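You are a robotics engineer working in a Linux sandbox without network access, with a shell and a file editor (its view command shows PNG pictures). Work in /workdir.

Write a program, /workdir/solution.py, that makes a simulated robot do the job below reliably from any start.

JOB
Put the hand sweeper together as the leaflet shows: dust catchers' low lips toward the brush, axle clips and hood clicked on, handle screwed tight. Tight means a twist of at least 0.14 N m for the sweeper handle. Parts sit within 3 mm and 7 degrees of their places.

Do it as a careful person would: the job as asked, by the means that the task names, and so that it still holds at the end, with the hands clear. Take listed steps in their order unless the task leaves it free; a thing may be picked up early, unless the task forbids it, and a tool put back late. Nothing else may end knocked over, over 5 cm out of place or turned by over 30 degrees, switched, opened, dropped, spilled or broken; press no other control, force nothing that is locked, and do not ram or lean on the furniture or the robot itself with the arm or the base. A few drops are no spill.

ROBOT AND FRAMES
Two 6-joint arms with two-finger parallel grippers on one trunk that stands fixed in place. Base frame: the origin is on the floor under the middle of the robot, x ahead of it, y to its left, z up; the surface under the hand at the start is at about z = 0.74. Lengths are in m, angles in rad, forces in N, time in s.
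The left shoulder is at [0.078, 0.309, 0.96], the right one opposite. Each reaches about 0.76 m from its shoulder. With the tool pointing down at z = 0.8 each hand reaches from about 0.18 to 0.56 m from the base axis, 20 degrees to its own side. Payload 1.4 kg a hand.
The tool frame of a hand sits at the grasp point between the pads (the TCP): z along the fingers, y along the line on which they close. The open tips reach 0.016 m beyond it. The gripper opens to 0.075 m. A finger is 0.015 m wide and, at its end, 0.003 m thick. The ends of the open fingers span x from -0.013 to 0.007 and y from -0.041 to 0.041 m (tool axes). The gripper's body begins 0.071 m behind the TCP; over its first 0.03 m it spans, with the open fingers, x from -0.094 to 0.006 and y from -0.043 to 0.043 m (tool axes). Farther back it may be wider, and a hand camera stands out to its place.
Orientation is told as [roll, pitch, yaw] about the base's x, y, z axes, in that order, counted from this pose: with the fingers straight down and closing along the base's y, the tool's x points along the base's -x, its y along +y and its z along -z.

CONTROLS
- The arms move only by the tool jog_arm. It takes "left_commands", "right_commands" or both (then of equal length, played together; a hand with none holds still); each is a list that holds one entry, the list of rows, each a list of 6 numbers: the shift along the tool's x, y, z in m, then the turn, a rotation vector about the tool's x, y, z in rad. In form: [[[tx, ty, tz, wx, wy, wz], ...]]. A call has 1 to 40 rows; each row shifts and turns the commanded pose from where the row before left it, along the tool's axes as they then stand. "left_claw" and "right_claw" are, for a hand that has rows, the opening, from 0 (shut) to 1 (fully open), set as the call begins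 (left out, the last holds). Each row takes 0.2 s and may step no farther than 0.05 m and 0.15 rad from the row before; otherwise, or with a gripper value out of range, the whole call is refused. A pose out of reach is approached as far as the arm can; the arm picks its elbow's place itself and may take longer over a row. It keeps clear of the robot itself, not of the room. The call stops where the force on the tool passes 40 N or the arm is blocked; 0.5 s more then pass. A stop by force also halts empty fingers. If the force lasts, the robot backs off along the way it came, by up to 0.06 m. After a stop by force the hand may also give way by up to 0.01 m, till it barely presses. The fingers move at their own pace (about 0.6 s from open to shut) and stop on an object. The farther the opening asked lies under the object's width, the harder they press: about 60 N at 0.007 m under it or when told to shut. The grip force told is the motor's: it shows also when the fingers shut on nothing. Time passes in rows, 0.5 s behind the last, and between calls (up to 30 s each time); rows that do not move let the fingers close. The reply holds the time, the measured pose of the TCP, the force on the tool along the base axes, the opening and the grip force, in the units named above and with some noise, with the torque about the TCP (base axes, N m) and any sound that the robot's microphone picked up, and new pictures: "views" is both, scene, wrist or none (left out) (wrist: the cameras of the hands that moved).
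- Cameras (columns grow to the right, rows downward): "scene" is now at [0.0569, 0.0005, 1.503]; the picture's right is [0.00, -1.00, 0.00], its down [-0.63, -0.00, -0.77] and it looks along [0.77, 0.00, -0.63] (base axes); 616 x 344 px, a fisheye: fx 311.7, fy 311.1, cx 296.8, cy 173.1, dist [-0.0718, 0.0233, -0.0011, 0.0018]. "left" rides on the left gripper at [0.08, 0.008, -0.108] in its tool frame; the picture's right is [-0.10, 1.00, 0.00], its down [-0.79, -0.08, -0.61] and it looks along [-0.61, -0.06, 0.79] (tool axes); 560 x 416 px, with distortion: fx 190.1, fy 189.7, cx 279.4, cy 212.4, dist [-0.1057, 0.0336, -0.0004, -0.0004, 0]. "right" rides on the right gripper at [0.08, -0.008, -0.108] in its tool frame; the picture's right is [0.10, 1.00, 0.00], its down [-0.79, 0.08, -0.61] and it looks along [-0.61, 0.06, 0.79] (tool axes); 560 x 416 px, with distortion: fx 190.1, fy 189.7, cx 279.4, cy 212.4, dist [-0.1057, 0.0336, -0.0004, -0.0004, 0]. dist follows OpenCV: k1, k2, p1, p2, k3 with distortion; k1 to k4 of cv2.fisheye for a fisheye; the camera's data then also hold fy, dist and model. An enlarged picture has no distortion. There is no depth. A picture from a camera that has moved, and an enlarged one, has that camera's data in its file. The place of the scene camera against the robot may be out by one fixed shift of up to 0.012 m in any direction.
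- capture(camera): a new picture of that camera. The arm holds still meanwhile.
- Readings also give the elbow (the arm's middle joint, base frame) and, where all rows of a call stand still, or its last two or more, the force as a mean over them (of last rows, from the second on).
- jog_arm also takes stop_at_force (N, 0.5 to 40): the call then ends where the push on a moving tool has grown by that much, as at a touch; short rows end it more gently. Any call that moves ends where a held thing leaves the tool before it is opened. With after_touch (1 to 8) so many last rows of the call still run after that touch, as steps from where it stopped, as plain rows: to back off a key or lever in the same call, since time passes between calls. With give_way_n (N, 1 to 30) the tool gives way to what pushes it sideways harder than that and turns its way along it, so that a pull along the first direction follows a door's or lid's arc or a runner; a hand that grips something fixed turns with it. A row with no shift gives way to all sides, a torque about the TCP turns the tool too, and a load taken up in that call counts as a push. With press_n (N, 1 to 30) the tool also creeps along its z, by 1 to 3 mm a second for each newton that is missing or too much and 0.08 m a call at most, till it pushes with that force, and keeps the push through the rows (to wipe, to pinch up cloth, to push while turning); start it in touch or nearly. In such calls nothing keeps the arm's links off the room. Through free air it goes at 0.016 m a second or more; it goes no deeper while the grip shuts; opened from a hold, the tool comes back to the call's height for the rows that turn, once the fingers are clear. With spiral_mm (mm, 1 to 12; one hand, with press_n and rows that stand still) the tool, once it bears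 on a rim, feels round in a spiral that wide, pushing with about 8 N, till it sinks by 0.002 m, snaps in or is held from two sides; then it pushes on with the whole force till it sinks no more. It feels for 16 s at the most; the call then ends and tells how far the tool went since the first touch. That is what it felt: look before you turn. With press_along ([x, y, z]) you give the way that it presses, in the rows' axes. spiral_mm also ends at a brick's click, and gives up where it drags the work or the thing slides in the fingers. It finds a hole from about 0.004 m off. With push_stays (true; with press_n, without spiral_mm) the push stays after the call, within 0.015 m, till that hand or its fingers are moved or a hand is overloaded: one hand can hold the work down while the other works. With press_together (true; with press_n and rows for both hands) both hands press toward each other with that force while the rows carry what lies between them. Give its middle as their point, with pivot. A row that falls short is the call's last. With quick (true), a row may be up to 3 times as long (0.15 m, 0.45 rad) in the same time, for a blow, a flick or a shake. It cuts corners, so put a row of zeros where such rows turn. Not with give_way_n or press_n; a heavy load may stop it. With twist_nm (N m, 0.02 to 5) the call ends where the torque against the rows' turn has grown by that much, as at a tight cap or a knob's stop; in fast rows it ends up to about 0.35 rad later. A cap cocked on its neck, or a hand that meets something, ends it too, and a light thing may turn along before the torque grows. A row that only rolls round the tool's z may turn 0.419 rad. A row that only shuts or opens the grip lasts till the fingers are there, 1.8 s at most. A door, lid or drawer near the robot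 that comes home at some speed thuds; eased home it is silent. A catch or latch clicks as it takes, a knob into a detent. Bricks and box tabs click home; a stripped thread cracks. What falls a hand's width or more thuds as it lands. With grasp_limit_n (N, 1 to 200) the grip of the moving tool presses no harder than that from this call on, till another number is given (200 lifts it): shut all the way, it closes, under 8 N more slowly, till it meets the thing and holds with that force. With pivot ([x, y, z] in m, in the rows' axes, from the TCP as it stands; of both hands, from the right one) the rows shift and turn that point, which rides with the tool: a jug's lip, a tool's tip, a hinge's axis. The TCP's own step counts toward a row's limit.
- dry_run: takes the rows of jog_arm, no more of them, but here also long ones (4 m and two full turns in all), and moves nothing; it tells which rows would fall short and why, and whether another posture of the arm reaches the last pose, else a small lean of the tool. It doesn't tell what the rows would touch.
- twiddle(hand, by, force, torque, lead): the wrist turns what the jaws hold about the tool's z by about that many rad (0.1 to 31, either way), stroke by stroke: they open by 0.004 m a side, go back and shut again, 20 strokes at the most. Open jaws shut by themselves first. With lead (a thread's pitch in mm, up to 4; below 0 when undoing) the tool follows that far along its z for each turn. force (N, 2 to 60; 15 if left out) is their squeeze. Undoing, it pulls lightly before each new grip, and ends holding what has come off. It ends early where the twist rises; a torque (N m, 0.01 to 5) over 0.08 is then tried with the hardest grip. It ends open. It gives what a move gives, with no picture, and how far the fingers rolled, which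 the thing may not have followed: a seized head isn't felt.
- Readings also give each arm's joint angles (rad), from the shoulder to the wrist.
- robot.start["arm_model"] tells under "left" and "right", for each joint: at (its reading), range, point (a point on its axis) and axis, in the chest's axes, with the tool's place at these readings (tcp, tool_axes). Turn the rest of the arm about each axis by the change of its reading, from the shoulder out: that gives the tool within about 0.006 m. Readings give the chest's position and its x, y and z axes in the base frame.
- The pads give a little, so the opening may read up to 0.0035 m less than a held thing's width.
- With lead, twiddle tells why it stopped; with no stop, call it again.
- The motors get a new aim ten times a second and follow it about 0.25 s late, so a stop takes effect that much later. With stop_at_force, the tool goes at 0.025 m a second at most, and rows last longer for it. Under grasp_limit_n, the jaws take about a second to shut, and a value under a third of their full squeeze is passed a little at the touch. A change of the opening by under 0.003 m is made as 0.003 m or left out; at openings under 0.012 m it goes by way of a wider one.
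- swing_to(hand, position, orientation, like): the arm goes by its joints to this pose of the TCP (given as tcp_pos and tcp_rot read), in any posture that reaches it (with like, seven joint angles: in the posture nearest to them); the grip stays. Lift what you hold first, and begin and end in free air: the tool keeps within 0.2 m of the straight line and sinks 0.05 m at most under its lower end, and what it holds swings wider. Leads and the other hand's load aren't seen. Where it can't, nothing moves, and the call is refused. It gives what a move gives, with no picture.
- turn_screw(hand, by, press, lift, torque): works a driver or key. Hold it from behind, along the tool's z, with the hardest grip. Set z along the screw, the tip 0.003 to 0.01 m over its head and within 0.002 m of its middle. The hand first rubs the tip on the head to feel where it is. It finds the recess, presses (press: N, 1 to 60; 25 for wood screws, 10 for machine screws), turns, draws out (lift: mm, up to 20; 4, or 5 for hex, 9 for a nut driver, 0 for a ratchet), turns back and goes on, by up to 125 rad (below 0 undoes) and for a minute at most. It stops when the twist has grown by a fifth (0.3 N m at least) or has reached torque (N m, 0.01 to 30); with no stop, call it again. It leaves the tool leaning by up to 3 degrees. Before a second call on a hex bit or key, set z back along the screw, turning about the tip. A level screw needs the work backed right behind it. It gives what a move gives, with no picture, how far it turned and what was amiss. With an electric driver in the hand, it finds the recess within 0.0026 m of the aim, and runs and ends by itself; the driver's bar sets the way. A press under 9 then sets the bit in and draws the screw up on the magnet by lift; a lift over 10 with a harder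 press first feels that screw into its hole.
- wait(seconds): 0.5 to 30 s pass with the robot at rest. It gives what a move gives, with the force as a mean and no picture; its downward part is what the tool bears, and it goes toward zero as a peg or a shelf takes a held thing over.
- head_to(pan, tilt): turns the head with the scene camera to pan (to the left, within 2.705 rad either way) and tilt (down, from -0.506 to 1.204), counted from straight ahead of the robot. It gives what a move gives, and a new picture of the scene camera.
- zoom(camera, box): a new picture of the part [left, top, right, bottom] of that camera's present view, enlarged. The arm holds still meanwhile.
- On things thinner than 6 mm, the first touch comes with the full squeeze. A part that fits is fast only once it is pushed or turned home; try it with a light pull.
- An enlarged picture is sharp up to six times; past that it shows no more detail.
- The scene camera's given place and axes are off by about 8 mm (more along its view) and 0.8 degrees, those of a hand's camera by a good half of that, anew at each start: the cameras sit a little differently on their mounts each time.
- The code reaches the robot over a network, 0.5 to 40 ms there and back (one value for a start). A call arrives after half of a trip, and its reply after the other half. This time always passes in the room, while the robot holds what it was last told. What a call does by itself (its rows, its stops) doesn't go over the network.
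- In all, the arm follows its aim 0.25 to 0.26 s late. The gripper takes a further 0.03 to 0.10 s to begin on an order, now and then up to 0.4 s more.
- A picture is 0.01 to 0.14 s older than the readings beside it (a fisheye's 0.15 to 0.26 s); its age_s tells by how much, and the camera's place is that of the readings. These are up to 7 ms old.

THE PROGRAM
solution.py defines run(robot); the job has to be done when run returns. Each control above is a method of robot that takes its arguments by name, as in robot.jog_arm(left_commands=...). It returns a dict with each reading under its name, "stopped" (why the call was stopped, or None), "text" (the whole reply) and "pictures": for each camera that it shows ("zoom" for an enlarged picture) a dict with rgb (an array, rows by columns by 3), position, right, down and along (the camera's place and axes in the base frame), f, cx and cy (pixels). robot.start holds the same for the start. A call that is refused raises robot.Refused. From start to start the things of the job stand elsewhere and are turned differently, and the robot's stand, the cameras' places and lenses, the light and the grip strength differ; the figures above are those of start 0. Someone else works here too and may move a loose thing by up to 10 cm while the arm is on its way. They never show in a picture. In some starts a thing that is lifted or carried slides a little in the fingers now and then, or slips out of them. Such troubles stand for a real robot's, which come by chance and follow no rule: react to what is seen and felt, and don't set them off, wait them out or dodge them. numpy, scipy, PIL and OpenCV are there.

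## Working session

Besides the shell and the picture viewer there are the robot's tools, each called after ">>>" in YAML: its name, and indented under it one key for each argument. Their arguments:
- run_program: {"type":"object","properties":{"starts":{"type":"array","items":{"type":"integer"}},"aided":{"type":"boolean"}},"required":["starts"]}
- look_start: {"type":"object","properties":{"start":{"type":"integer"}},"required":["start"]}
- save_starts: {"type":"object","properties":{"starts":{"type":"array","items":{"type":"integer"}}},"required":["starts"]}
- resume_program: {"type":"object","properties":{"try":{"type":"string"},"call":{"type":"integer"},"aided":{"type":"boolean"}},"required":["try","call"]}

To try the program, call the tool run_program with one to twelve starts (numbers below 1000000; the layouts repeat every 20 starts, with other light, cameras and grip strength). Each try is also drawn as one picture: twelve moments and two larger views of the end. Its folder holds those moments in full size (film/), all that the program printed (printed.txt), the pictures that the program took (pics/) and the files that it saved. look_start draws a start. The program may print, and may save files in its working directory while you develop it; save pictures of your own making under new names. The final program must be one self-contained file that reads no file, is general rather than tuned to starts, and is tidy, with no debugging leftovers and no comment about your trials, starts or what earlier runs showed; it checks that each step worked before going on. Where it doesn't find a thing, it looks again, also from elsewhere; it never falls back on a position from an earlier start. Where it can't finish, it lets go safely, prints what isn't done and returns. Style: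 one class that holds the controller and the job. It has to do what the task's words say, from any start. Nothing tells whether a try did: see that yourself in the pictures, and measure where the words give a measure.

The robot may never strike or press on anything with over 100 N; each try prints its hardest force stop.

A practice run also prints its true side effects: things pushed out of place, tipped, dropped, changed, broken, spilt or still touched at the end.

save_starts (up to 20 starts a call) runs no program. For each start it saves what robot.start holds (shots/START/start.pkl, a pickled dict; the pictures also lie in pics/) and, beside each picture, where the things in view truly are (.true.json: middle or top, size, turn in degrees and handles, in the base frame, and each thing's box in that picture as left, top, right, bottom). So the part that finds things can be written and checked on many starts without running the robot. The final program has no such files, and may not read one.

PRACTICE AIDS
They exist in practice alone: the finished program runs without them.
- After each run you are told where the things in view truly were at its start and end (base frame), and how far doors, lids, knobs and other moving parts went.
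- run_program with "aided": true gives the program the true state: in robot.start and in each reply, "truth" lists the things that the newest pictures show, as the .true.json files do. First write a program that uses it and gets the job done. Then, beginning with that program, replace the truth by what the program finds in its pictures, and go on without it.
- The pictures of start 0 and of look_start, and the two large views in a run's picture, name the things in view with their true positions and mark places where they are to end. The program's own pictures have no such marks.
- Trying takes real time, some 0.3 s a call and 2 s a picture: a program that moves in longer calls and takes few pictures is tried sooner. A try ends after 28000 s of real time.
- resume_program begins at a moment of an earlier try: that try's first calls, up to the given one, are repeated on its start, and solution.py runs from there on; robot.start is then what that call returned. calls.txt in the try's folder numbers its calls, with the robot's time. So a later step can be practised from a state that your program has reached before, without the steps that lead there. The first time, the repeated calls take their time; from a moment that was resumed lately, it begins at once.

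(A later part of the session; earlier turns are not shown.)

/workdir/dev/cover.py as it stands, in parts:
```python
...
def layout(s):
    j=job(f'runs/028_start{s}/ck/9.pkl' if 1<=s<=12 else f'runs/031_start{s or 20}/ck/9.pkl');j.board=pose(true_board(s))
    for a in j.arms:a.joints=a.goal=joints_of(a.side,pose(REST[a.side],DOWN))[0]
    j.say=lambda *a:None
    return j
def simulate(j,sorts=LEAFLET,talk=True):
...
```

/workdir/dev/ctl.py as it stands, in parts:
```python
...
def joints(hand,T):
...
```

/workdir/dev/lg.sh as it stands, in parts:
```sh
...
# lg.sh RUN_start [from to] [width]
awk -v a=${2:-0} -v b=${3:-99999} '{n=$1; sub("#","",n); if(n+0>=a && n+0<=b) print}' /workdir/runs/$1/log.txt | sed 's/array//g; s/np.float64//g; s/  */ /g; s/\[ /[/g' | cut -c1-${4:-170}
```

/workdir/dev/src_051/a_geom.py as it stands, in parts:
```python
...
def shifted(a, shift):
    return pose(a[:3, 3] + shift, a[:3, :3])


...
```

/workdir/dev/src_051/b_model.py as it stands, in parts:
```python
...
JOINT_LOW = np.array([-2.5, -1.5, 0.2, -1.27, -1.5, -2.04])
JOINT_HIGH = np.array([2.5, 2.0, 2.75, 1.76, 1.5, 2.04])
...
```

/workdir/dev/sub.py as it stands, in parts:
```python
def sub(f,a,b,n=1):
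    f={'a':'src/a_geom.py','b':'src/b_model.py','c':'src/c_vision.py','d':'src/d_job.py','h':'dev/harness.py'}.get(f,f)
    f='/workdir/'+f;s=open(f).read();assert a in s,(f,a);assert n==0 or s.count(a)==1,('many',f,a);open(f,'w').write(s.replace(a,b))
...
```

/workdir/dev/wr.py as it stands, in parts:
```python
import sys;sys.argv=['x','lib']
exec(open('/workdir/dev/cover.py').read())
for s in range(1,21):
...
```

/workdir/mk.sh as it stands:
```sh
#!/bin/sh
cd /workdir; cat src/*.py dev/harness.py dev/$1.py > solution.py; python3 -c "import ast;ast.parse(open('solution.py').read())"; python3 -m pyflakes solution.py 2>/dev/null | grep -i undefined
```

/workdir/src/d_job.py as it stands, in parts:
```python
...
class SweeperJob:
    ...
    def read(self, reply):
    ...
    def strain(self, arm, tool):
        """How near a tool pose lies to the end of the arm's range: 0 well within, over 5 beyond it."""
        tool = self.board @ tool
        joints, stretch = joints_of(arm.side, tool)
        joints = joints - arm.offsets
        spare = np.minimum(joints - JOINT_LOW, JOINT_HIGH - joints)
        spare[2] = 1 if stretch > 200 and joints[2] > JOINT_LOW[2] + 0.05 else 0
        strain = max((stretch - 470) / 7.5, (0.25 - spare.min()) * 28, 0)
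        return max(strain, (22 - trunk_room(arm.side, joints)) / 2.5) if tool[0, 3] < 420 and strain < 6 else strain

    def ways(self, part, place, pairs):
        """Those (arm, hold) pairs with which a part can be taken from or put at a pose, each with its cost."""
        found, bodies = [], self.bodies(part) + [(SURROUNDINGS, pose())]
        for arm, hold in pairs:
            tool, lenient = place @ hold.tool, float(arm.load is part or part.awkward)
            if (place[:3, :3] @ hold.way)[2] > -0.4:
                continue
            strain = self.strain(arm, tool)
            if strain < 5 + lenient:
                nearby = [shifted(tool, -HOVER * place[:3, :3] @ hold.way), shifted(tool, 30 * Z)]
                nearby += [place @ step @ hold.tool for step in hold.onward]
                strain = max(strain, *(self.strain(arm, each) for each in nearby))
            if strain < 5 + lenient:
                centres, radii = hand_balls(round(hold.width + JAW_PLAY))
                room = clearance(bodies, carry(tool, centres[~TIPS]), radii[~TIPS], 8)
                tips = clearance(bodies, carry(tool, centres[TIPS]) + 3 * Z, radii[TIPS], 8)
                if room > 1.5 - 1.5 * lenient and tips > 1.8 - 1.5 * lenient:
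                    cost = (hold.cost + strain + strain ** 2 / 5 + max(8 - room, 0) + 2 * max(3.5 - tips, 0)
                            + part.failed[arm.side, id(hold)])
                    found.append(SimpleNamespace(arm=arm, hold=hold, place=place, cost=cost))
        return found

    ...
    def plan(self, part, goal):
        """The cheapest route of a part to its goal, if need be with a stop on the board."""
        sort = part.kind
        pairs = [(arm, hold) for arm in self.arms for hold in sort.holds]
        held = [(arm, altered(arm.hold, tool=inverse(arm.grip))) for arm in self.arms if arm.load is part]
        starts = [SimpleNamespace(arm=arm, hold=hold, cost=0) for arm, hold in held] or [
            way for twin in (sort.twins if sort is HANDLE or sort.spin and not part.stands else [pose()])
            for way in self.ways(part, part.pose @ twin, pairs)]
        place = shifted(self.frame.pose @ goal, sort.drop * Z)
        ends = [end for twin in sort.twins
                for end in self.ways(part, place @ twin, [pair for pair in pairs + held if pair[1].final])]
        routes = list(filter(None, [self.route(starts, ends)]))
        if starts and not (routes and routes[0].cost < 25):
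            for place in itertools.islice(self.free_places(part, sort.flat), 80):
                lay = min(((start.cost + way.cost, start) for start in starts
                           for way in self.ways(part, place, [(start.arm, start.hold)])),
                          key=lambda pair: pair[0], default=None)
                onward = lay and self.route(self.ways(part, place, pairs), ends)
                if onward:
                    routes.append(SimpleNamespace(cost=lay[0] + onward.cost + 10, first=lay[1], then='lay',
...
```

```bash
cd /workdir && ls runs | sed 's/_start.*//' | sort | uniq -c | tail -16; python3 - <<'E'
import glob,pickle,re,numpy as np,collections
np.set_printoptions(precision=3,suppress=True,linewidth=200)
res=collections.defaultdict(list)
for f in sorted(glob.glob('/workdir/runs/04[3-9]*/trace.pkl')+glob.glob('/workdir/runs/050*/trace.pkl')):
    d=f.rsplit('/',1)[0];s=int(d.split('start')[1].split('_')[0])
    try:
        T=pickle.load(open(f,'rb'))
        L=[l for l in open(d+'/log.txt') if 'offsets' in l][-1]
    except Exception as e: continue
    o=[np.radians([float(x) for x in m.split(',')]) for m in re.findall(r'array\(\[([^\]]*)\]',L)[:2]]
    out=[]
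    for k,side in enumerate(('left','right')):
        t=[x for x in T if x[1]==side]
        g=np.array([x[3][3] for x in t]);j=np.array([x[4][3] for x in t])
        out.append(f'{side[0]} off {o[k][3]:+.3f} goalmax {g.max():.2f} toldmax {j.max():.3f} true {j.max()+o[k][3]:.3f} n_stuck {int(((g-j)>0.03).sum()and((g-j>0.03)&(g>1.55)).sum())}')
    res[s%20].append((d.split('/')[-1],' | '.join(out)))
for k in sorted(res):
    for r in res[k]:print(k,*r)
E
```

```text
      1 038
      2 039
      1 040
      1 041
      1 042
      1 043
     12 044
      6 045
     12 046
     12 047
     12 049
     12 050
     12 051
      1 052
      1 053
      1 054
0 044_start40 l off +0.050 goalmax 1.60 toldmax 1.593 true 1.643 n_stuck 0 | r off +0.017 goalmax 1.58 toldmax 1.586 true 1.603 n_stuck 0
0 047_start60 l off +0.054 goalmax 1.60 toldmax 1.590 true 1.644 n_stuck 0 | r off +0.021 goalmax 1.58 toldmax 1.571 true 1.592 n_stuck 0
0 049_start80 l off +0.047 goalmax 1.60 toldmax 1.599 true 1.646 n_stuck 0 | r off +0.036 goalmax 1.74 toldmax 1.755 true 1.792 n_stuck 0
0 050_start80 l off +0.047 goalmax 1.60 toldmax 1.600 true 1.647 n_stuck 0 | r off +0.032 goalmax 1.58 toldmax 1.582 true 1.615 n_stuck 0
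1 046_start41 l off +0.019 goalmax 1.60 toldmax 1.603 true 1.623 n_stuck 0 | r off -0.019 goalmax 1.60 toldmax 1.604 true 1.584 n_stuck 0
2 044_start22 l off +0.075 goalmax 1.73 toldmax 1.636 true 1.711 n_stuck 1 | r off -0.022 goalmax 1.60 toldmax 1.605 true 1.583 n_stuck 0
2 045_start22 l off +0.077 goalmax 1.60 toldmax 1.598 true 1.675 n_stuck 0 | r off -0.020 goalmax 1.60 toldmax 1.615 true 1.594 n_stuck 0
2 046_start42 l off +0.075 goalmax 1.60 toldmax 1.595 true 1.670 n_stuck 0 | r off -0.020 goalmax 1.60 toldmax 1.602 true 1.582 n_stuck 0
2 049_start82 l off +0.070 goalmax 1.60 toldmax 1.594 true 1.664 n_stuck 0 | r off -0.016 goalmax 1.60 toldmax 1.619 true 1.603 n_stuck 0
2 050_start82 l off +0.062 goalmax 1.60 toldmax 1.597 true 1.659 n_stuck 0 | r off -0.013 goalmax 1.60 toldmax 1.597 true 1.584 n_stuck 0
3 046_start43 l off +0.032 goalmax 1.60 toldmax 1.597 true 1.629 n_stuck 0 | r off +0.011 goalmax 1.58 toldmax 1.590 true 1.601 n_stuck 0
3 049_start83 l off +0.028 goalmax 1.60 toldmax 1.601 true 1.629 n_stuck 0 | r off +0.012 goalmax 1.58 toldmax 1.580 true 1.592 n_stuck 0
3 050_start83 l off +0.037 goalmax 1.60 toldmax 1.600 true 1.636 n_stuck 0 | r off +0.008 goalmax 1.58 toldmax 1.580 true 1.588 n_stuck 0
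4 046_start44 l off -0.008 goalmax 1.60 toldmax 1.604 true 1.596 n_stuck 0 | r off -0.005 goalmax 1.58 toldmax 1.582 true 1.577 n_stuck 0
4 047_start64 l off -0.000 goalmax 1.60 toldmax 1.599 true 1.599 n_stuck 0 | r off +0.001 goalmax 1.58 toldmax 1.582 true 1.583 n_stuck 0
5 046_start45 l off -0.010 goalmax 1.61 toldmax 1.607 true 1.597 n_stuck 0 | r off +0.058 goalmax 1.58 toldmax 1.582 true 1.639 n_stuck 0
5 049_start85 l off +0.002 goalmax 1.69 toldmax 1.676 true 1.678 n_stuck 0 | r off +0.056 goalmax 1.58 toldmax 1.579 true 1.635 n_stuck 0
5 050_start85 l off -0.005 goalmax 1.61 toldmax 1.607 true 1.602 n_stuck 0 | r off +0.052 goalmax 1.58 toldmax 1.582 true 1.634 n_stuck 0
6 044_start26 l off -0.094 goalmax 1.69 toldmax 1.685 true 1.591 n_stuck 0 | r off -0.022 goalmax 1.60 toldmax 1.600 true 1.579 n_stuck 0
6 046_start46 l off -0.088 goalmax 1.68 toldmax 1.686 true 1.598 n_stuck 0 | r off -0.025 goalmax 1.61 toldmax 1.601 true 1.576 n_stuck 0
7 046_start47 l off +0.055 goalmax 1.60 toldmax 1.597 true 1.653 n_stuck 0 | r off -0.039 goalmax 1.63 toldmax 1.631 true 1.591 n_stuck 0
7 049_start87 l off +0.051 goalmax 1.60 toldmax 1.601 true 1.652 n_stuck 0 | r off -0.047 goalmax 1.64 toldmax 1.635 true 1.588 n_stuck 0
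7 050_start87 l off +0.045 goalmax 1.60 toldmax 1.604 true 1.649 n_stuck 0 | r off -0.041 goalmax 1.64 toldmax 1.644 true 1.603 n_stuck 0
8 044_start28 l off -0.056 goalmax 1.65 toldmax 1.645 true 1.589 n_stuck 0 | r off +0.080 goalmax 1.58 toldmax 1.579 true 1.658 n_stuck 0
8 045_start28 l off -0.049 goalmax 1.65 toldmax 1.643 true 1.595 n_stuck 0 | r off +0.076 goalmax 1.58 toldmax 1.579 true 1.655 n_stuck 0
8 045_start48 l off -0.044 goalmax 1.65 toldmax 1.646 true 1.601 n_stuck 0 | r off +0.077 goalmax 1.58 toldmax 1.580 true 1.657 n_stuck 0
8 047_start68 l off -0.040 goalmax 1.64 toldmax 1.639 true 1.599 n_stuck 0 | r off +0.061 goalmax 1.58 toldmax 1.579 true 1.641 n_stuck 0
9 044_start29 l off +0.036 goalmax 1.60 toldmax 1.601 true 1.637 n_stuck 0 | r off -0.019 goalmax 1.60 toldmax 1.597 true 1.578 n_stuck 0
9 045_start29 l off +0.036 goalmax 1.60 toldmax 1.601 true 1.637 n_stuck 0 | r off -0.014 goalmax 1.59 toldmax 1.590 true 1.576 n_stuck 0
9 046_start49 l off +0.031 goalmax 1.60 toldmax 1.602 true 1.634 n_stuck 0 | r off -0.020 goalmax 1.60 toldmax 1.596 true 1.576 n_stuck 0
9 047_start69 l off +0.033 goalmax 1.60 toldmax 1.601 true 1.634 n_stuck 0 | r off -0.016 goalmax 1.60 toldmax 1.597 true 1.582 n_stuck 0
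10 044_start30 l off -0.037 goalmax 1.65 toldmax 1.640 true 1.603 n_stuck 0 | r off -0.026 goalmax 1.61 toldmax 1.606 true 1.580 n_stuck 0
10 047_start50 l off -0.030 goalmax 1.67 toldmax 1.659 true 1.629 n_stuck 0 | r off -0.024 goalmax 1.61 toldmax 1.608 true 1.584 n_stuck 0
10 049_start90 l off -0.018 goalmax 1.62 toldmax 1.627 true 1.609 n_stuck 0 | r off -0.027 goalmax 1.61 toldmax 1.614 true 1.587 n_stuck 0
10 050_start90 l off -0.020 goalmax 1.62 toldmax 1.621 true 1.601 n_stuck 0 | r off -0.021 goalmax 1.60 toldmax 1.605 true 1.584 n_stuck 0
11 046_start51 l off -0.039 goalmax 1.64 toldmax 1.640 true 1.601 n_stuck 0 | r off +0.011 goalmax 1.58 toldmax 1.579 true 1.590 n_stuck 0
11 049_start91 l off -0.031 goalmax 1.64 toldmax 1.648 true 1.617 n_stuck 0 | r off +0.005 goalmax 1.60 toldmax 1.607 true 1.612 n_stuck 0
11 050_start91 l off -0.032 goalmax 1.63 toldmax 1.627 true 1.595 n_stuck 0 | r off +0.012 goalmax 1.58 toldmax 1.585 true 1.597 n_stuck 0
12 046_start52 l off -0.084 goalmax 1.69 toldmax 1.694 true 1.609 n_stuck 0 | r off +0.086 goalmax 1.64 toldmax 1.643 true 1.730 n_stuck 0
12 047_start72 l off -0.078 goalmax 1.69 toldmax 1.687 true 1.609 n_stuck 0 | r off +0.078 goalmax 1.58 toldmax 1.583 true 1.661 n_stuck 0
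13 044_start33 l off +0.055 goalmax 1.60 toldmax 1.592 true 1.647 n_stuck 0 | r off +0.026 goalmax 1.58 toldmax 1.566 true 1.592 n_stuck 0
13 047_start53 l off +0.053 goalmax 1.60 toldmax 1.594 true 1.647 n_stuck 0 | r off +0.030 goalmax 1.58 toldmax 1.578 true 1.608 n_stuck 0
13 049_start93 l off +0.071 goalmax 1.60 toldmax 1.602 true 1.673 n_stuck 0 | r off +0.023 goalmax 1.58 toldmax 1.571 true 1.593 n_stuck 0
13 050_start93 l off +0.069 goalmax 1.60 toldmax 1.603 true 1.672 n_stuck 0 | r off +0.024 goalmax 1.58 toldmax 1.572 true 1.595 n_stuck 0
14 044_start34 l off -0.059 goalmax 1.65 toldmax 1.657 true 1.598 n_stuck 0 | r off -0.034 goalmax 1.61 toldmax 1.615 true 1.581 n_stuck 0
14 047_start54 l off -0.063 goalmax 1.66 toldmax 1.661 true 1.598 n_stuck 0 | r off -0.031 goalmax 1.61 toldmax 1.611 true 1.580 n_stuck 0
14 049_start94 l off -0.043 goalmax 1.64 toldmax 1.645 true 1.601 n_stuck 0 | r off -0.033 goalmax 1.61 toldmax 1.615 true 1.582 n_stuck 0
14 050_start94 l off -0.036 goalmax 1.64 toldmax 1.641 true 1.606 n_stuck 0 | r off -0.025 goalmax 1.60 toldmax 1.604 true 1.579 n_stuck 0
15 044_start35 l off +0.029 goalmax 1.76 toldmax 1.717 true 1.747 n_stuck 4 | r off -0.071 goalmax 1.65 toldmax 1.646 true 1.575 n_stuck 0
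15 046_start55 l off +0.033 goalmax 1.77 toldmax 1.715 true 1.748 n_stuck 2 | r off -0.063 goalmax 1.64 toldmax 1.647 true 1.585 n_stuck 0
16 044_start36 l off -0.007 goalmax 1.61 toldmax 1.615 true 1.608 n_stuck 0 | r off +0.011 goalmax 1.58 toldmax 1.584 true 1.595 n_stuck 0
16 047_start56 l off -0.012 goalmax 1.61 toldmax 1.614 true 1.602 n_stuck 0 | r off +0.012 goalmax 1.58 toldmax 1.580 true 1.592 n_stuck 0
16 049_start96 l off -0.005 goalmax 1.61 toldmax 1.608 true 1.603 n_stuck 0 | r off +0.021 goalmax 1.58 toldmax 1.573 true 1.594 n_stuck 0
16 050_start96 l off -0.012 goalmax 1.61 toldmax 1.618 true 1.606 n_stuck 0 | r off +0.020 goalmax 1.58 toldmax 1.573 true 1.593 n_stuck 0
17 046_start57 l off -0.005 goalmax 1.60 toldmax 1.603 true 1.598 n_stuck 0 | r off +0.043 goalmax 1.58 toldmax 1.577 true 1.620 n_stuck 0
17 047_start77 l off -0.007 goalmax 1.60 toldmax 1.603 true 1.596 n_stuck 0 | r off +0.053 goalmax 1.58 toldmax 1.580 true 1.632 n_stuck 0
18 044_start38 l off +0.022 goalmax 1.60 toldmax 1.591 true 1.613 n_stuck 0 | r off -0.025 goalmax 1.62 toldmax 1.621 true 1.596 n_stuck 0
18 045_start38 l off +0.015 goalmax 1.60 toldmax 1.597 true 1.612 n_stuck 0 | r off -0.036 goalmax 1.61 toldmax 1.617 true 1.581 n_stuck 0
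18 045_start58 l off +0.011 goalmax 1.60 toldmax 1.594 true 1.605 n_stuck 0 | r off -0.040 goalmax 1.62 toldmax 1.620 true 1.580 n_stuck 0
18 047_start78 l off +0.007 goalmax 1.60 toldmax 1.609 true 1.616 n_stuck 0 | r off -0.035 goalmax 1.63 toldmax 1.632 true 1.597 n_stuck 0
18 049_start98 l off +0.012 goalmax 1.60 toldmax 1.595 true 1.607 n_stuck 0 | r off -0.046 goalmax 1.63 toldmax 1.627 true 1.581 n_stuck 0
18 050_start98 l off +0.020 goalmax 1.60 toldmax 1.601 true 1.621 n_stuck 0 | r off -0.049 goalmax 1.63 toldmax 1.634 true 1.585 n_stuck 0
19 044_start39 l off +0.034 goalmax 1.61 toldmax 1.609 true 1.643 n_stuck 0 | r off -0.027 goalmax 1.61 toldmax 1.607 true 1.580 n_stuck 0
19 047_start59 l off +0.035 goalmax 1.61 toldmax 1.609 true 1.644 n_stuck 0 | r off -0.020 goalmax 1.60 toldmax 1.599 true 1.579 n_stuck 0
19 049_start99 l off +0.024 goalmax 1.60 toldmax 1.590 true 1.614 n_stuck 0 | r off -0.016 goalmax 1.60 toldmax 1.599 true 1.583 n_stuck 0
19 050_start99 l off +0.038 goalmax 1.60 toldmax 1.588 true 1.627 n_stuck 0 | r off -0.024 goalmax 1.60 toldmax 1.601 true 1.576 n_stuck 0
```

```bash
cd /workdir && grep -n "catcher" runs/046_start55/log.txt | sed 's/array//g; s/np.float64//g; s/  */ /g; s/\[ /[/g' | cut -c1-220 | head -50; python3 - <<'E'
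import pickle,numpy as np
np.set_printoptions(precision=3,suppress=True,linewidth=200)
for d,side in (('046_start55','left'),('044_start35','left'),('044_start22','left'),('049_start80','right'),('046_start52','right'),('049_start85','left')):
    T=pickle.load(open(f'/workdir/runs/{d}/trace.pkl','rb'));print(d)
    for x in T:
        if x[1]==side and x[3][3]>1.635 and (d!='046_start52' or True):print(' ',x[0],'goal',x[3],'told',x[4],'aim3',round(x[7][3],3),'F',x[8])
E
```

```text
1:#5 t7 spotted [('hood', ([71.86, 275.4 , 0.2 , 0.29, -0.44, 0.08])), ('dust catcher', ([-158.34, 208.39, 0.41, -2.23, -20.46, 6.56])), ('dust catcher', ([-49.43, 276.07, -1.09, 0.19, -0.18, -0. ])), ('axle clip', ([158
203:#260 t522 plan dust catcher (20.0, 'left', 'lay', ([-120., 216., 0., 0., 0., 0.])) cpu 0.5
204:#260 t522 plan dust catcher (6.1, 'left', 'put', ([91.03, 0.03, 3.99, -0.02, 0. , -179.98])) cpu 0.2
205:#260 t522 PICK left dust catcher [-49.43 276.07 -1.09 0.19 -0.18 -0. ] tool [-0.19 -20.19 90.06]
208:#263 t527 find dust catcher [(0.87, 229), (0.89, 213), (0.87, 212), (0.88, 230), (0.88, 213), (0.7, 257), (0.52, 253), (0.54, 251)] [-50.6 278.02 0.35 0.94 -0.21 -0.12]
211:#267 t534 refit dust catcher [(0.87, 317)] [-51.15 277.28 1.53 0.8 0.06 -0.14] by [-0.55 -0.74 1.18 -0.14 0.27 -0.02]
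216:#272 t540 plan dust catcher (3.0, 'left', 'put', ([91.03, 0.03, 3.99, -0.02, 0. , -179.98])) cpu 0.1
222:#289 t574 SUNK dust catcher l 20 from [-1.2 0.7 38.6 0. 0.3 -0.1] to [-0.1 0.2 1.4 0.4 1.4 -0. ] push 0 [[0.9, -0.3, 0.1], [0.4, -0.1, 0.7], [-0.6, 0.3, -0.7], [-0.1, 0.1, 0.7], [-1.3, 0.6, -1.9], [-0.5, 0.3, 0.2], [
225:#293 t578 seat dust catcher [(0.81, 223), (0.83, 213)]
226:#293 t578 == checkpoint dust catcher
227:#293 t578 plan dust catcher (14.0, 'left', 'lay', ([-80., 216., 0., 0., 0., 0.])) cpu 0.9
228:#293 t578 PICK left dust catcher [-158.34 208.39 0.41 -2.23 -20.46 6.56] tool [-2.09 -0.48 5.8 ]
230:#295 t588 find dust catcher [(0.85, 295), (0.44, 267), (0.84, 310), (0.46, 254), (0.54, 344), (0.38, 391), (0.37, 389)] [-159.6 208.61 1.15 -3.33 -19.98 5.9 ]
232:#297 t594 refit dust catcher [(0.7, 457)] [-159.12 208.76 0.49 -4.46 -20.19 5.67] by [0.48 0.15 -0.66 -1.03 -0.32 -0.62]
236:#302 t602 plan dust catcher ((12.3), 'left', 'put', ([-10.95, -0.04, 4. , 0.02, -0.01, 0.05])) cpu 0.1
254:#319 t644 CAUGHT dust catcher l 19 from [5. -2.9 37.1 -0.2 -1.1 0. ] to [3.2 -3.3 27.2 -0.5 -0.2 -0.5] push 3.5 [[5.0, -2.9, -0.9], [5.6, -2.9, -1.5], [5.4, -2.8, 0.2], [4.2, -2.4, 2.0], [2.0, -3.0, 6.7]]
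270:#332 t674 SETBACK the dust catcher cannot be lined up in this grip
273:#342 t689 spotted [('dust catcher', ([-38.29, 215.5 , -0.01, 0.23, -0.15, 0.23]))]
274:#342 t689 plan dust catcher (0.1, 'left', 'put', ([-11.05, -0.02, 3.84, -0.01, -0.01, -0.01])) cpu 0.3
275:#342 t689 PICK left dust catcher [-38.29 215.5 -0.01 0.23 -0.15 0.23] tool [0.23 -10.15 0.19]
277:#344 t708 find dust catcher [(0.88, 413), (0.88, 418), (0.88, 415), (0.88, 417), (0.46, 447), (0.38, 427), (0.42, 484)] [-38.23 214.99 -0.49 0.08 -0.11 0.36]
279:#346 t716 refit dust catcher [(0.8, 456)] [-37.85 214.8 -0.82 0.19 -0.15 0.37] by [0.38 -0.19 -0.33 0.11 -0.03 0.01]
283:#352 t725 plan dust catcher (0.0, 'left', 'put', ([-11.05, -0.02, 3.84, -0.01, -0.01, -0.01])) cpu 0.1
289:#369 t754 SUNK dust catcher l 8 from [-1.4 1. 38.8 0.3 0.5 0. ] to [0.3 -0.5 1.3 0.8 1.8 0. ] push 0 [[0.0, 0.3, -0.3], [1.0, -0.1, 0.7], [0.7, -0.1, -0.3], [-0.4, 0.4, 0.2], [-1.5, 1.1, 2.0], [0.5, -0.3, -2.3], [-0.
292:#373 t758 seat dust catcher [(0.9, 420), (0.91, 420)]
293:#373 t758 == checkpoint dust catcher
046_start55
  303 goal [-0.412  1.071  0.581  1.76  -0.194  0.364] told [-0.413  1.073  0.578  1.715 -0.196  0.368] aim3 1.754 F [-1.6  0.9 -0.1]
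  305 goal [-0.418  1.088  0.598  1.733 -0.191  0.37 ] told [-0.418  1.09   0.596  1.713 -0.193  0.372] aim3 1.729 F [-2.8  1.8  0.6]
  307 goal [-0.419  1.089  0.599  1.733 -0.188  0.372] told [-0.42   1.092  0.604  1.713 -0.184  0.377] aim3 1.73 F [ 0.5 -0.8  0.1]
  309 goal [-0.419  1.089  0.596  1.735 -0.187  0.373] told [-0.42   1.093  0.598  1.714 -0.183  0.378] aim3 1.739 F [-4.3  2.1 -1.3]
  311 goal [-0.418  1.088  0.598  1.734 -0.188  0.373] told [-0.42   1.094  0.599  1.714 -0.185  0.377] aim3 1.735 F [ 2.4 -0.7  0.6]
  313 goal [-0.418  1.089  0.595  1.735 -0.188  0.373] told [-0.42   1.094  0.592  1.713 -0.183  0.377] aim3 1.74 F [-8.5  3.5 -0.4]
  315 goal [-0.42   1.095  0.589  1.714 -0.184  0.377] told [-0.42   1.105  0.586  1.709 -0.183  0.378] aim3 1.712 F [0.6 0.2 0.8]
  316 goal [-0.42   1.101  0.589  1.714 -0.184  0.377] told [-0.42   1.104  0.59   1.705 -0.183  0.378] aim3 1.711 F [ 1.  -0.1  0.8]
  317 goal [-0.42   1.103  0.589  1.714 -0.184  0.377] told [-0.42   1.111  0.59   1.706 -0.184  0.377] aim3 1.711 F [-1.4  0.4  0.9]
  318 goal [-0.42   1.116  0.589  1.714 -0.184  0.377] told [-0.42   1.117  0.588  1.71  -0.192  0.376] aim3 1.711 F [-5.5  4.8  3.6]
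  319 goal [-0.42   1.137  0.589  1.714 -0.184  0.377] told [-0.42   1.121  0.585  1.706 -0.192  0.365] aim3 1.674 F [-0.1  1.2  5.1]
  320 goal [-0.418  1.082  0.568  1.768 -0.188  0.372] told [-0.416  1.094  0.555  1.714 -0.195  0.36 ] aim3 1.76 F [-5.4  1.7 -3. ]
  321 goal [-0.417  1.087  0.598  1.733 -0.187  0.371] told [-0.415  1.096  0.607  1.713 -0.196  0.362] aim3 1.73 F [-3.7  2.  -0.1]
  323 goal [-0.419  1.086  0.6    1.733 -0.187  0.373] told [-0.414  1.096  0.605  1.715 -0.194  0.369] aim3 1.733 F [ 2.3 -1.2 -0.4]
  325 goal [-0.419  1.087  0.597  1.734 -0.189  0.372] told [-0.414  1.094  0.595  1.712 -0.195  0.369] aim3 1.737 F [-5.3  1.8 -0.7]
  327 goal [-0.418  1.089  0.597  1.735 -0.189  0.371] told [-0.414  1.095  0.593  1.713 -0.195  0.368] aim3 1.741 F [-3.   0.7  0. ]
  329 goal [-0.418  1.089  0.598  1.734 -0.189  0.371] told [-0.414  1.095  0.593  1.712 -0.195  0.368] aim3 1.737 F [ 3.  -1.7 -0.3]
  331 goal [-0.414  1.098  0.587  1.715 -0.196  0.368] told [-0.414  1.093  0.59   1.709 -0.197  0.362] aim3 1.718 F [-1.6  0.8 -0.5]
  332 goal [-0.414  1.093  0.59   1.709 -0.197  0.362] told [-0.414  1.095  0.585  1.711 -0.201  0.361] aim3 1.712 F [-3.3  1.1 -1. ]
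044_start35
  364 goal [-0.414  1.079  0.587  1.758 -0.198  0.362] told [-0.415  1.077  0.583  1.713 -0.197  0.365] aim3 1.755 F [ 0.5  0.3 -0.6]
  366 goal [-0.418  1.092  0.602  1.739 -0.198  0.365] told [-0.416  1.095  0.6    1.713 -0.199  0.363] aim3 1.738 F [-2.7  1.9 -1.2]
  368 goal [-0.417  1.094  0.6    1.74  -0.199  0.367] told [-0.416  1.1    0.593  1.717 -0.201  0.366] aim3 1.743 F [-2.2  1.6 -0.6]
  370 goal [-0.418  1.096  0.595  1.744 -0.197  0.37 ] told [-0.418  1.098  0.594  1.71  -0.198  0.37 ] aim3 1.749 F [-8.1  4.1 -0.9]
  372 goal [-0.419  1.099  0.591  1.746 -0.195  0.372] told [-0.419  1.104  0.58   1.715 -0.193  0.371] aim3 1.751 F [ 3.  -0.7  0.2]
  374 goal [-0.419  1.098  0.59   1.747 -0.193  0.373] told [-0.419  1.103  0.584  1.713 -0.195  0.371] aim3 1.753 F [-5.1  1.9 -1.3]
  376 goal [-0.419  1.103  0.584  1.712 -0.193  0.37 ] told [-0.419  1.101  0.582  1.711 -0.199  0.372] aim3 1.715 F [ 1.2 -1.1 -0.9]
044_start22
  167 goal [-0.107  1.213  0.628  1.641 -0.007  0.11 ] told [-0.106  1.203  0.631  1.634 -0.009  0.104] aim3 1.647 F [-7.1  0.4  0.9]
  170 goal [-0.106  1.154  0.586  1.727 -0.009  0.103] told [-0.106  1.164  0.575  1.635 -0.01   0.102] aim3 1.734 F [ 0.1  0.2 -1.8]
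049_start80
  376 goal [0.307 0.962 0.652 1.744 0.933 1.86 ] told [0.306 0.969 0.64  1.755 0.939 1.868] aim3 1.752 F [-8.4 -0.8 -0.2]
046_start52
  157 goal [ 1.218  1.028  0.683  1.641 -0.247  0.251] told [ 1.218  1.032  0.681  1.643 -0.247  0.253] aim3 1.648 F [-2.4 -7.5 -0.9]
049_start85
  33 goal [-0.022  1.184  0.262  1.694  0.028  1.679] told [-0.023  1.172  0.293  1.676  0.029  1.677] aim3 1.7 F [-4.8 -0.1  0.1]
```

```bash
cd /workdir && cat > dev/cover3.py <<'E'
import sys;args=sys.argv[1:];sys.argv=['x','lib']
exec(open('/workdir/dev/cover.py').read())
OFF={0:(.05,.03),1:(.02,-.02),2:(.075,-.02),3:(.03,.01),4:(0,0),5:(0,.056),6:(-.09,-.02),7:(.05,-.04),8:(-.05,.08),9:(.035,-.02),10:(-.03,-.025),11:(-.035,.01),12:(-.08,.085),13:(.065,.025),14:(-.05,-.03),15:(.03,-.065),16:(-.01,.015),17:(0,.05),18:(.015,-.035),19:(.035,-.02)}
import re
for s in eval(args[0]):
    j=layout(s)
    for a,o in zip(j.arms,OFF[s%20]):a.offsets=np.array([0,0,0,o,0,0.])
    ok,txt=simulate(j,talk=False);print(s,re.sub(r'PULL(.)\((\d+),.*?\)\[.*?\]',r'PULL\1(\2)',txt),flush=True)
E
(seq 1 20) | xargs -P 2 -I{} sh -c 'timeout 500 python3 dev/cover3.py "[{}]" > /tmp/cov_before_{}.txt 2>&1'
python3 - <<'E'
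exec(open('/workdir/dev/sub.py').read())
sub('d','''        spare[2] = 1 if stretch > 200 and joints[2] > JOINT_LOW[2] + 0.05 else 0
''','''        spare[2] = 1 if stretch > 200 and joints[2] > JOINT_LOW[2] + 0.05 else 0
        spare[3] = min(spare[3], JOINT_HIGH[3] - joints[3] - arm.offsets[3])  # Its stop goes by the true angle.
''')
sub('d','''    def ways(self, part, place, pairs):
        """Those (arm, hold) pairs with which a part can be taken from or put at a pose, each with its cost."""
''','''    def ways(self, part, place, pairs, rise=30):
        """Those (arm, hold) pairs that can move a part between a pose and rise above it, each with its cost."""
''')
sub('d','shifted(tool, 30 * Z)]','shifted(tool, rise * Z)]')
sub('d','''        ends = [end for twin in sort.twins
                for end in self.ways(part, place @ twin, [pair for pair in pairs + held if pair[1].final])]
''','''        finals = [pair for pair in pairs + held if pair[1].final]
        ends = [end for twin in sort.twins for end in self.ways(part, place @ twin, finals, sort.entry + 20)]
''')
s=open('/workdir/src/d_job.py').read()
if not s.startswith('\n'):open('/workdir/src/d_job.py','w').write('\n\n'+s)
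E
(seq 1 20) | xargs -P 2 -I{} sh -c 'timeout 500 python3 dev/cover3.py "[{}]" > /tmp/cov_after_{}.txt 2>&1'
python3 - <<'E'
for s in range(1,21):
    a=open(f'/tmp/cov_before_{s}.txt').read().strip().split(' | ');b=open(f'/tmp/cov_after_{s}.txt').read().strip().split(' | ')
    print(s,len(a),len(b),[(x,y) for x,y in zip(a,b) if x!=y], 'NONE' in str(b) or 'LOOP' in str(b))
E
```

```text
1 13 13 [('catc l29.4(13)', 'catc l29.4(14)')] False
2 13 13 [] False
3 13 13 [] False
4 13 13 [] False
5 13 13 [('catc l4.6(1)', 'catc l4.6(2)')] False
6 13 13 [('catc l29.4(13)', 'catc l29.4(14)')] False
7 13 13 [('catc l29.4(13)', 'catc l29.4(14)')] False
8 13 13 [] False
9 13 13 [('catc l29.4(13)', 'catc l29.4(14)')] False
10 13 13 [] False
11 13 13 [('catc l29.4(13)', 'catc l29.4(14)')] False
12 13 13 [] False
13 13 13 [] False
14 13 13 [('catc l4.6(1)', 'catc l4.6(2)')] False
15 13 13 [] False
16 13 13 [('catc l29.4(13)', 'catc l29.4(14)')] False
17 13 13 [('catc l4.6(6)', 'catc l29.4(6)')] False
18 13 13 [] False
19 13 13 [] False
20 13 13 [('catc l4.6(1)', 'catc l4.6(2)')] False
```

```bash
cd /workdir && ./mk.sh t1 && tail -3 solution.py
```

```text
(no output)
```

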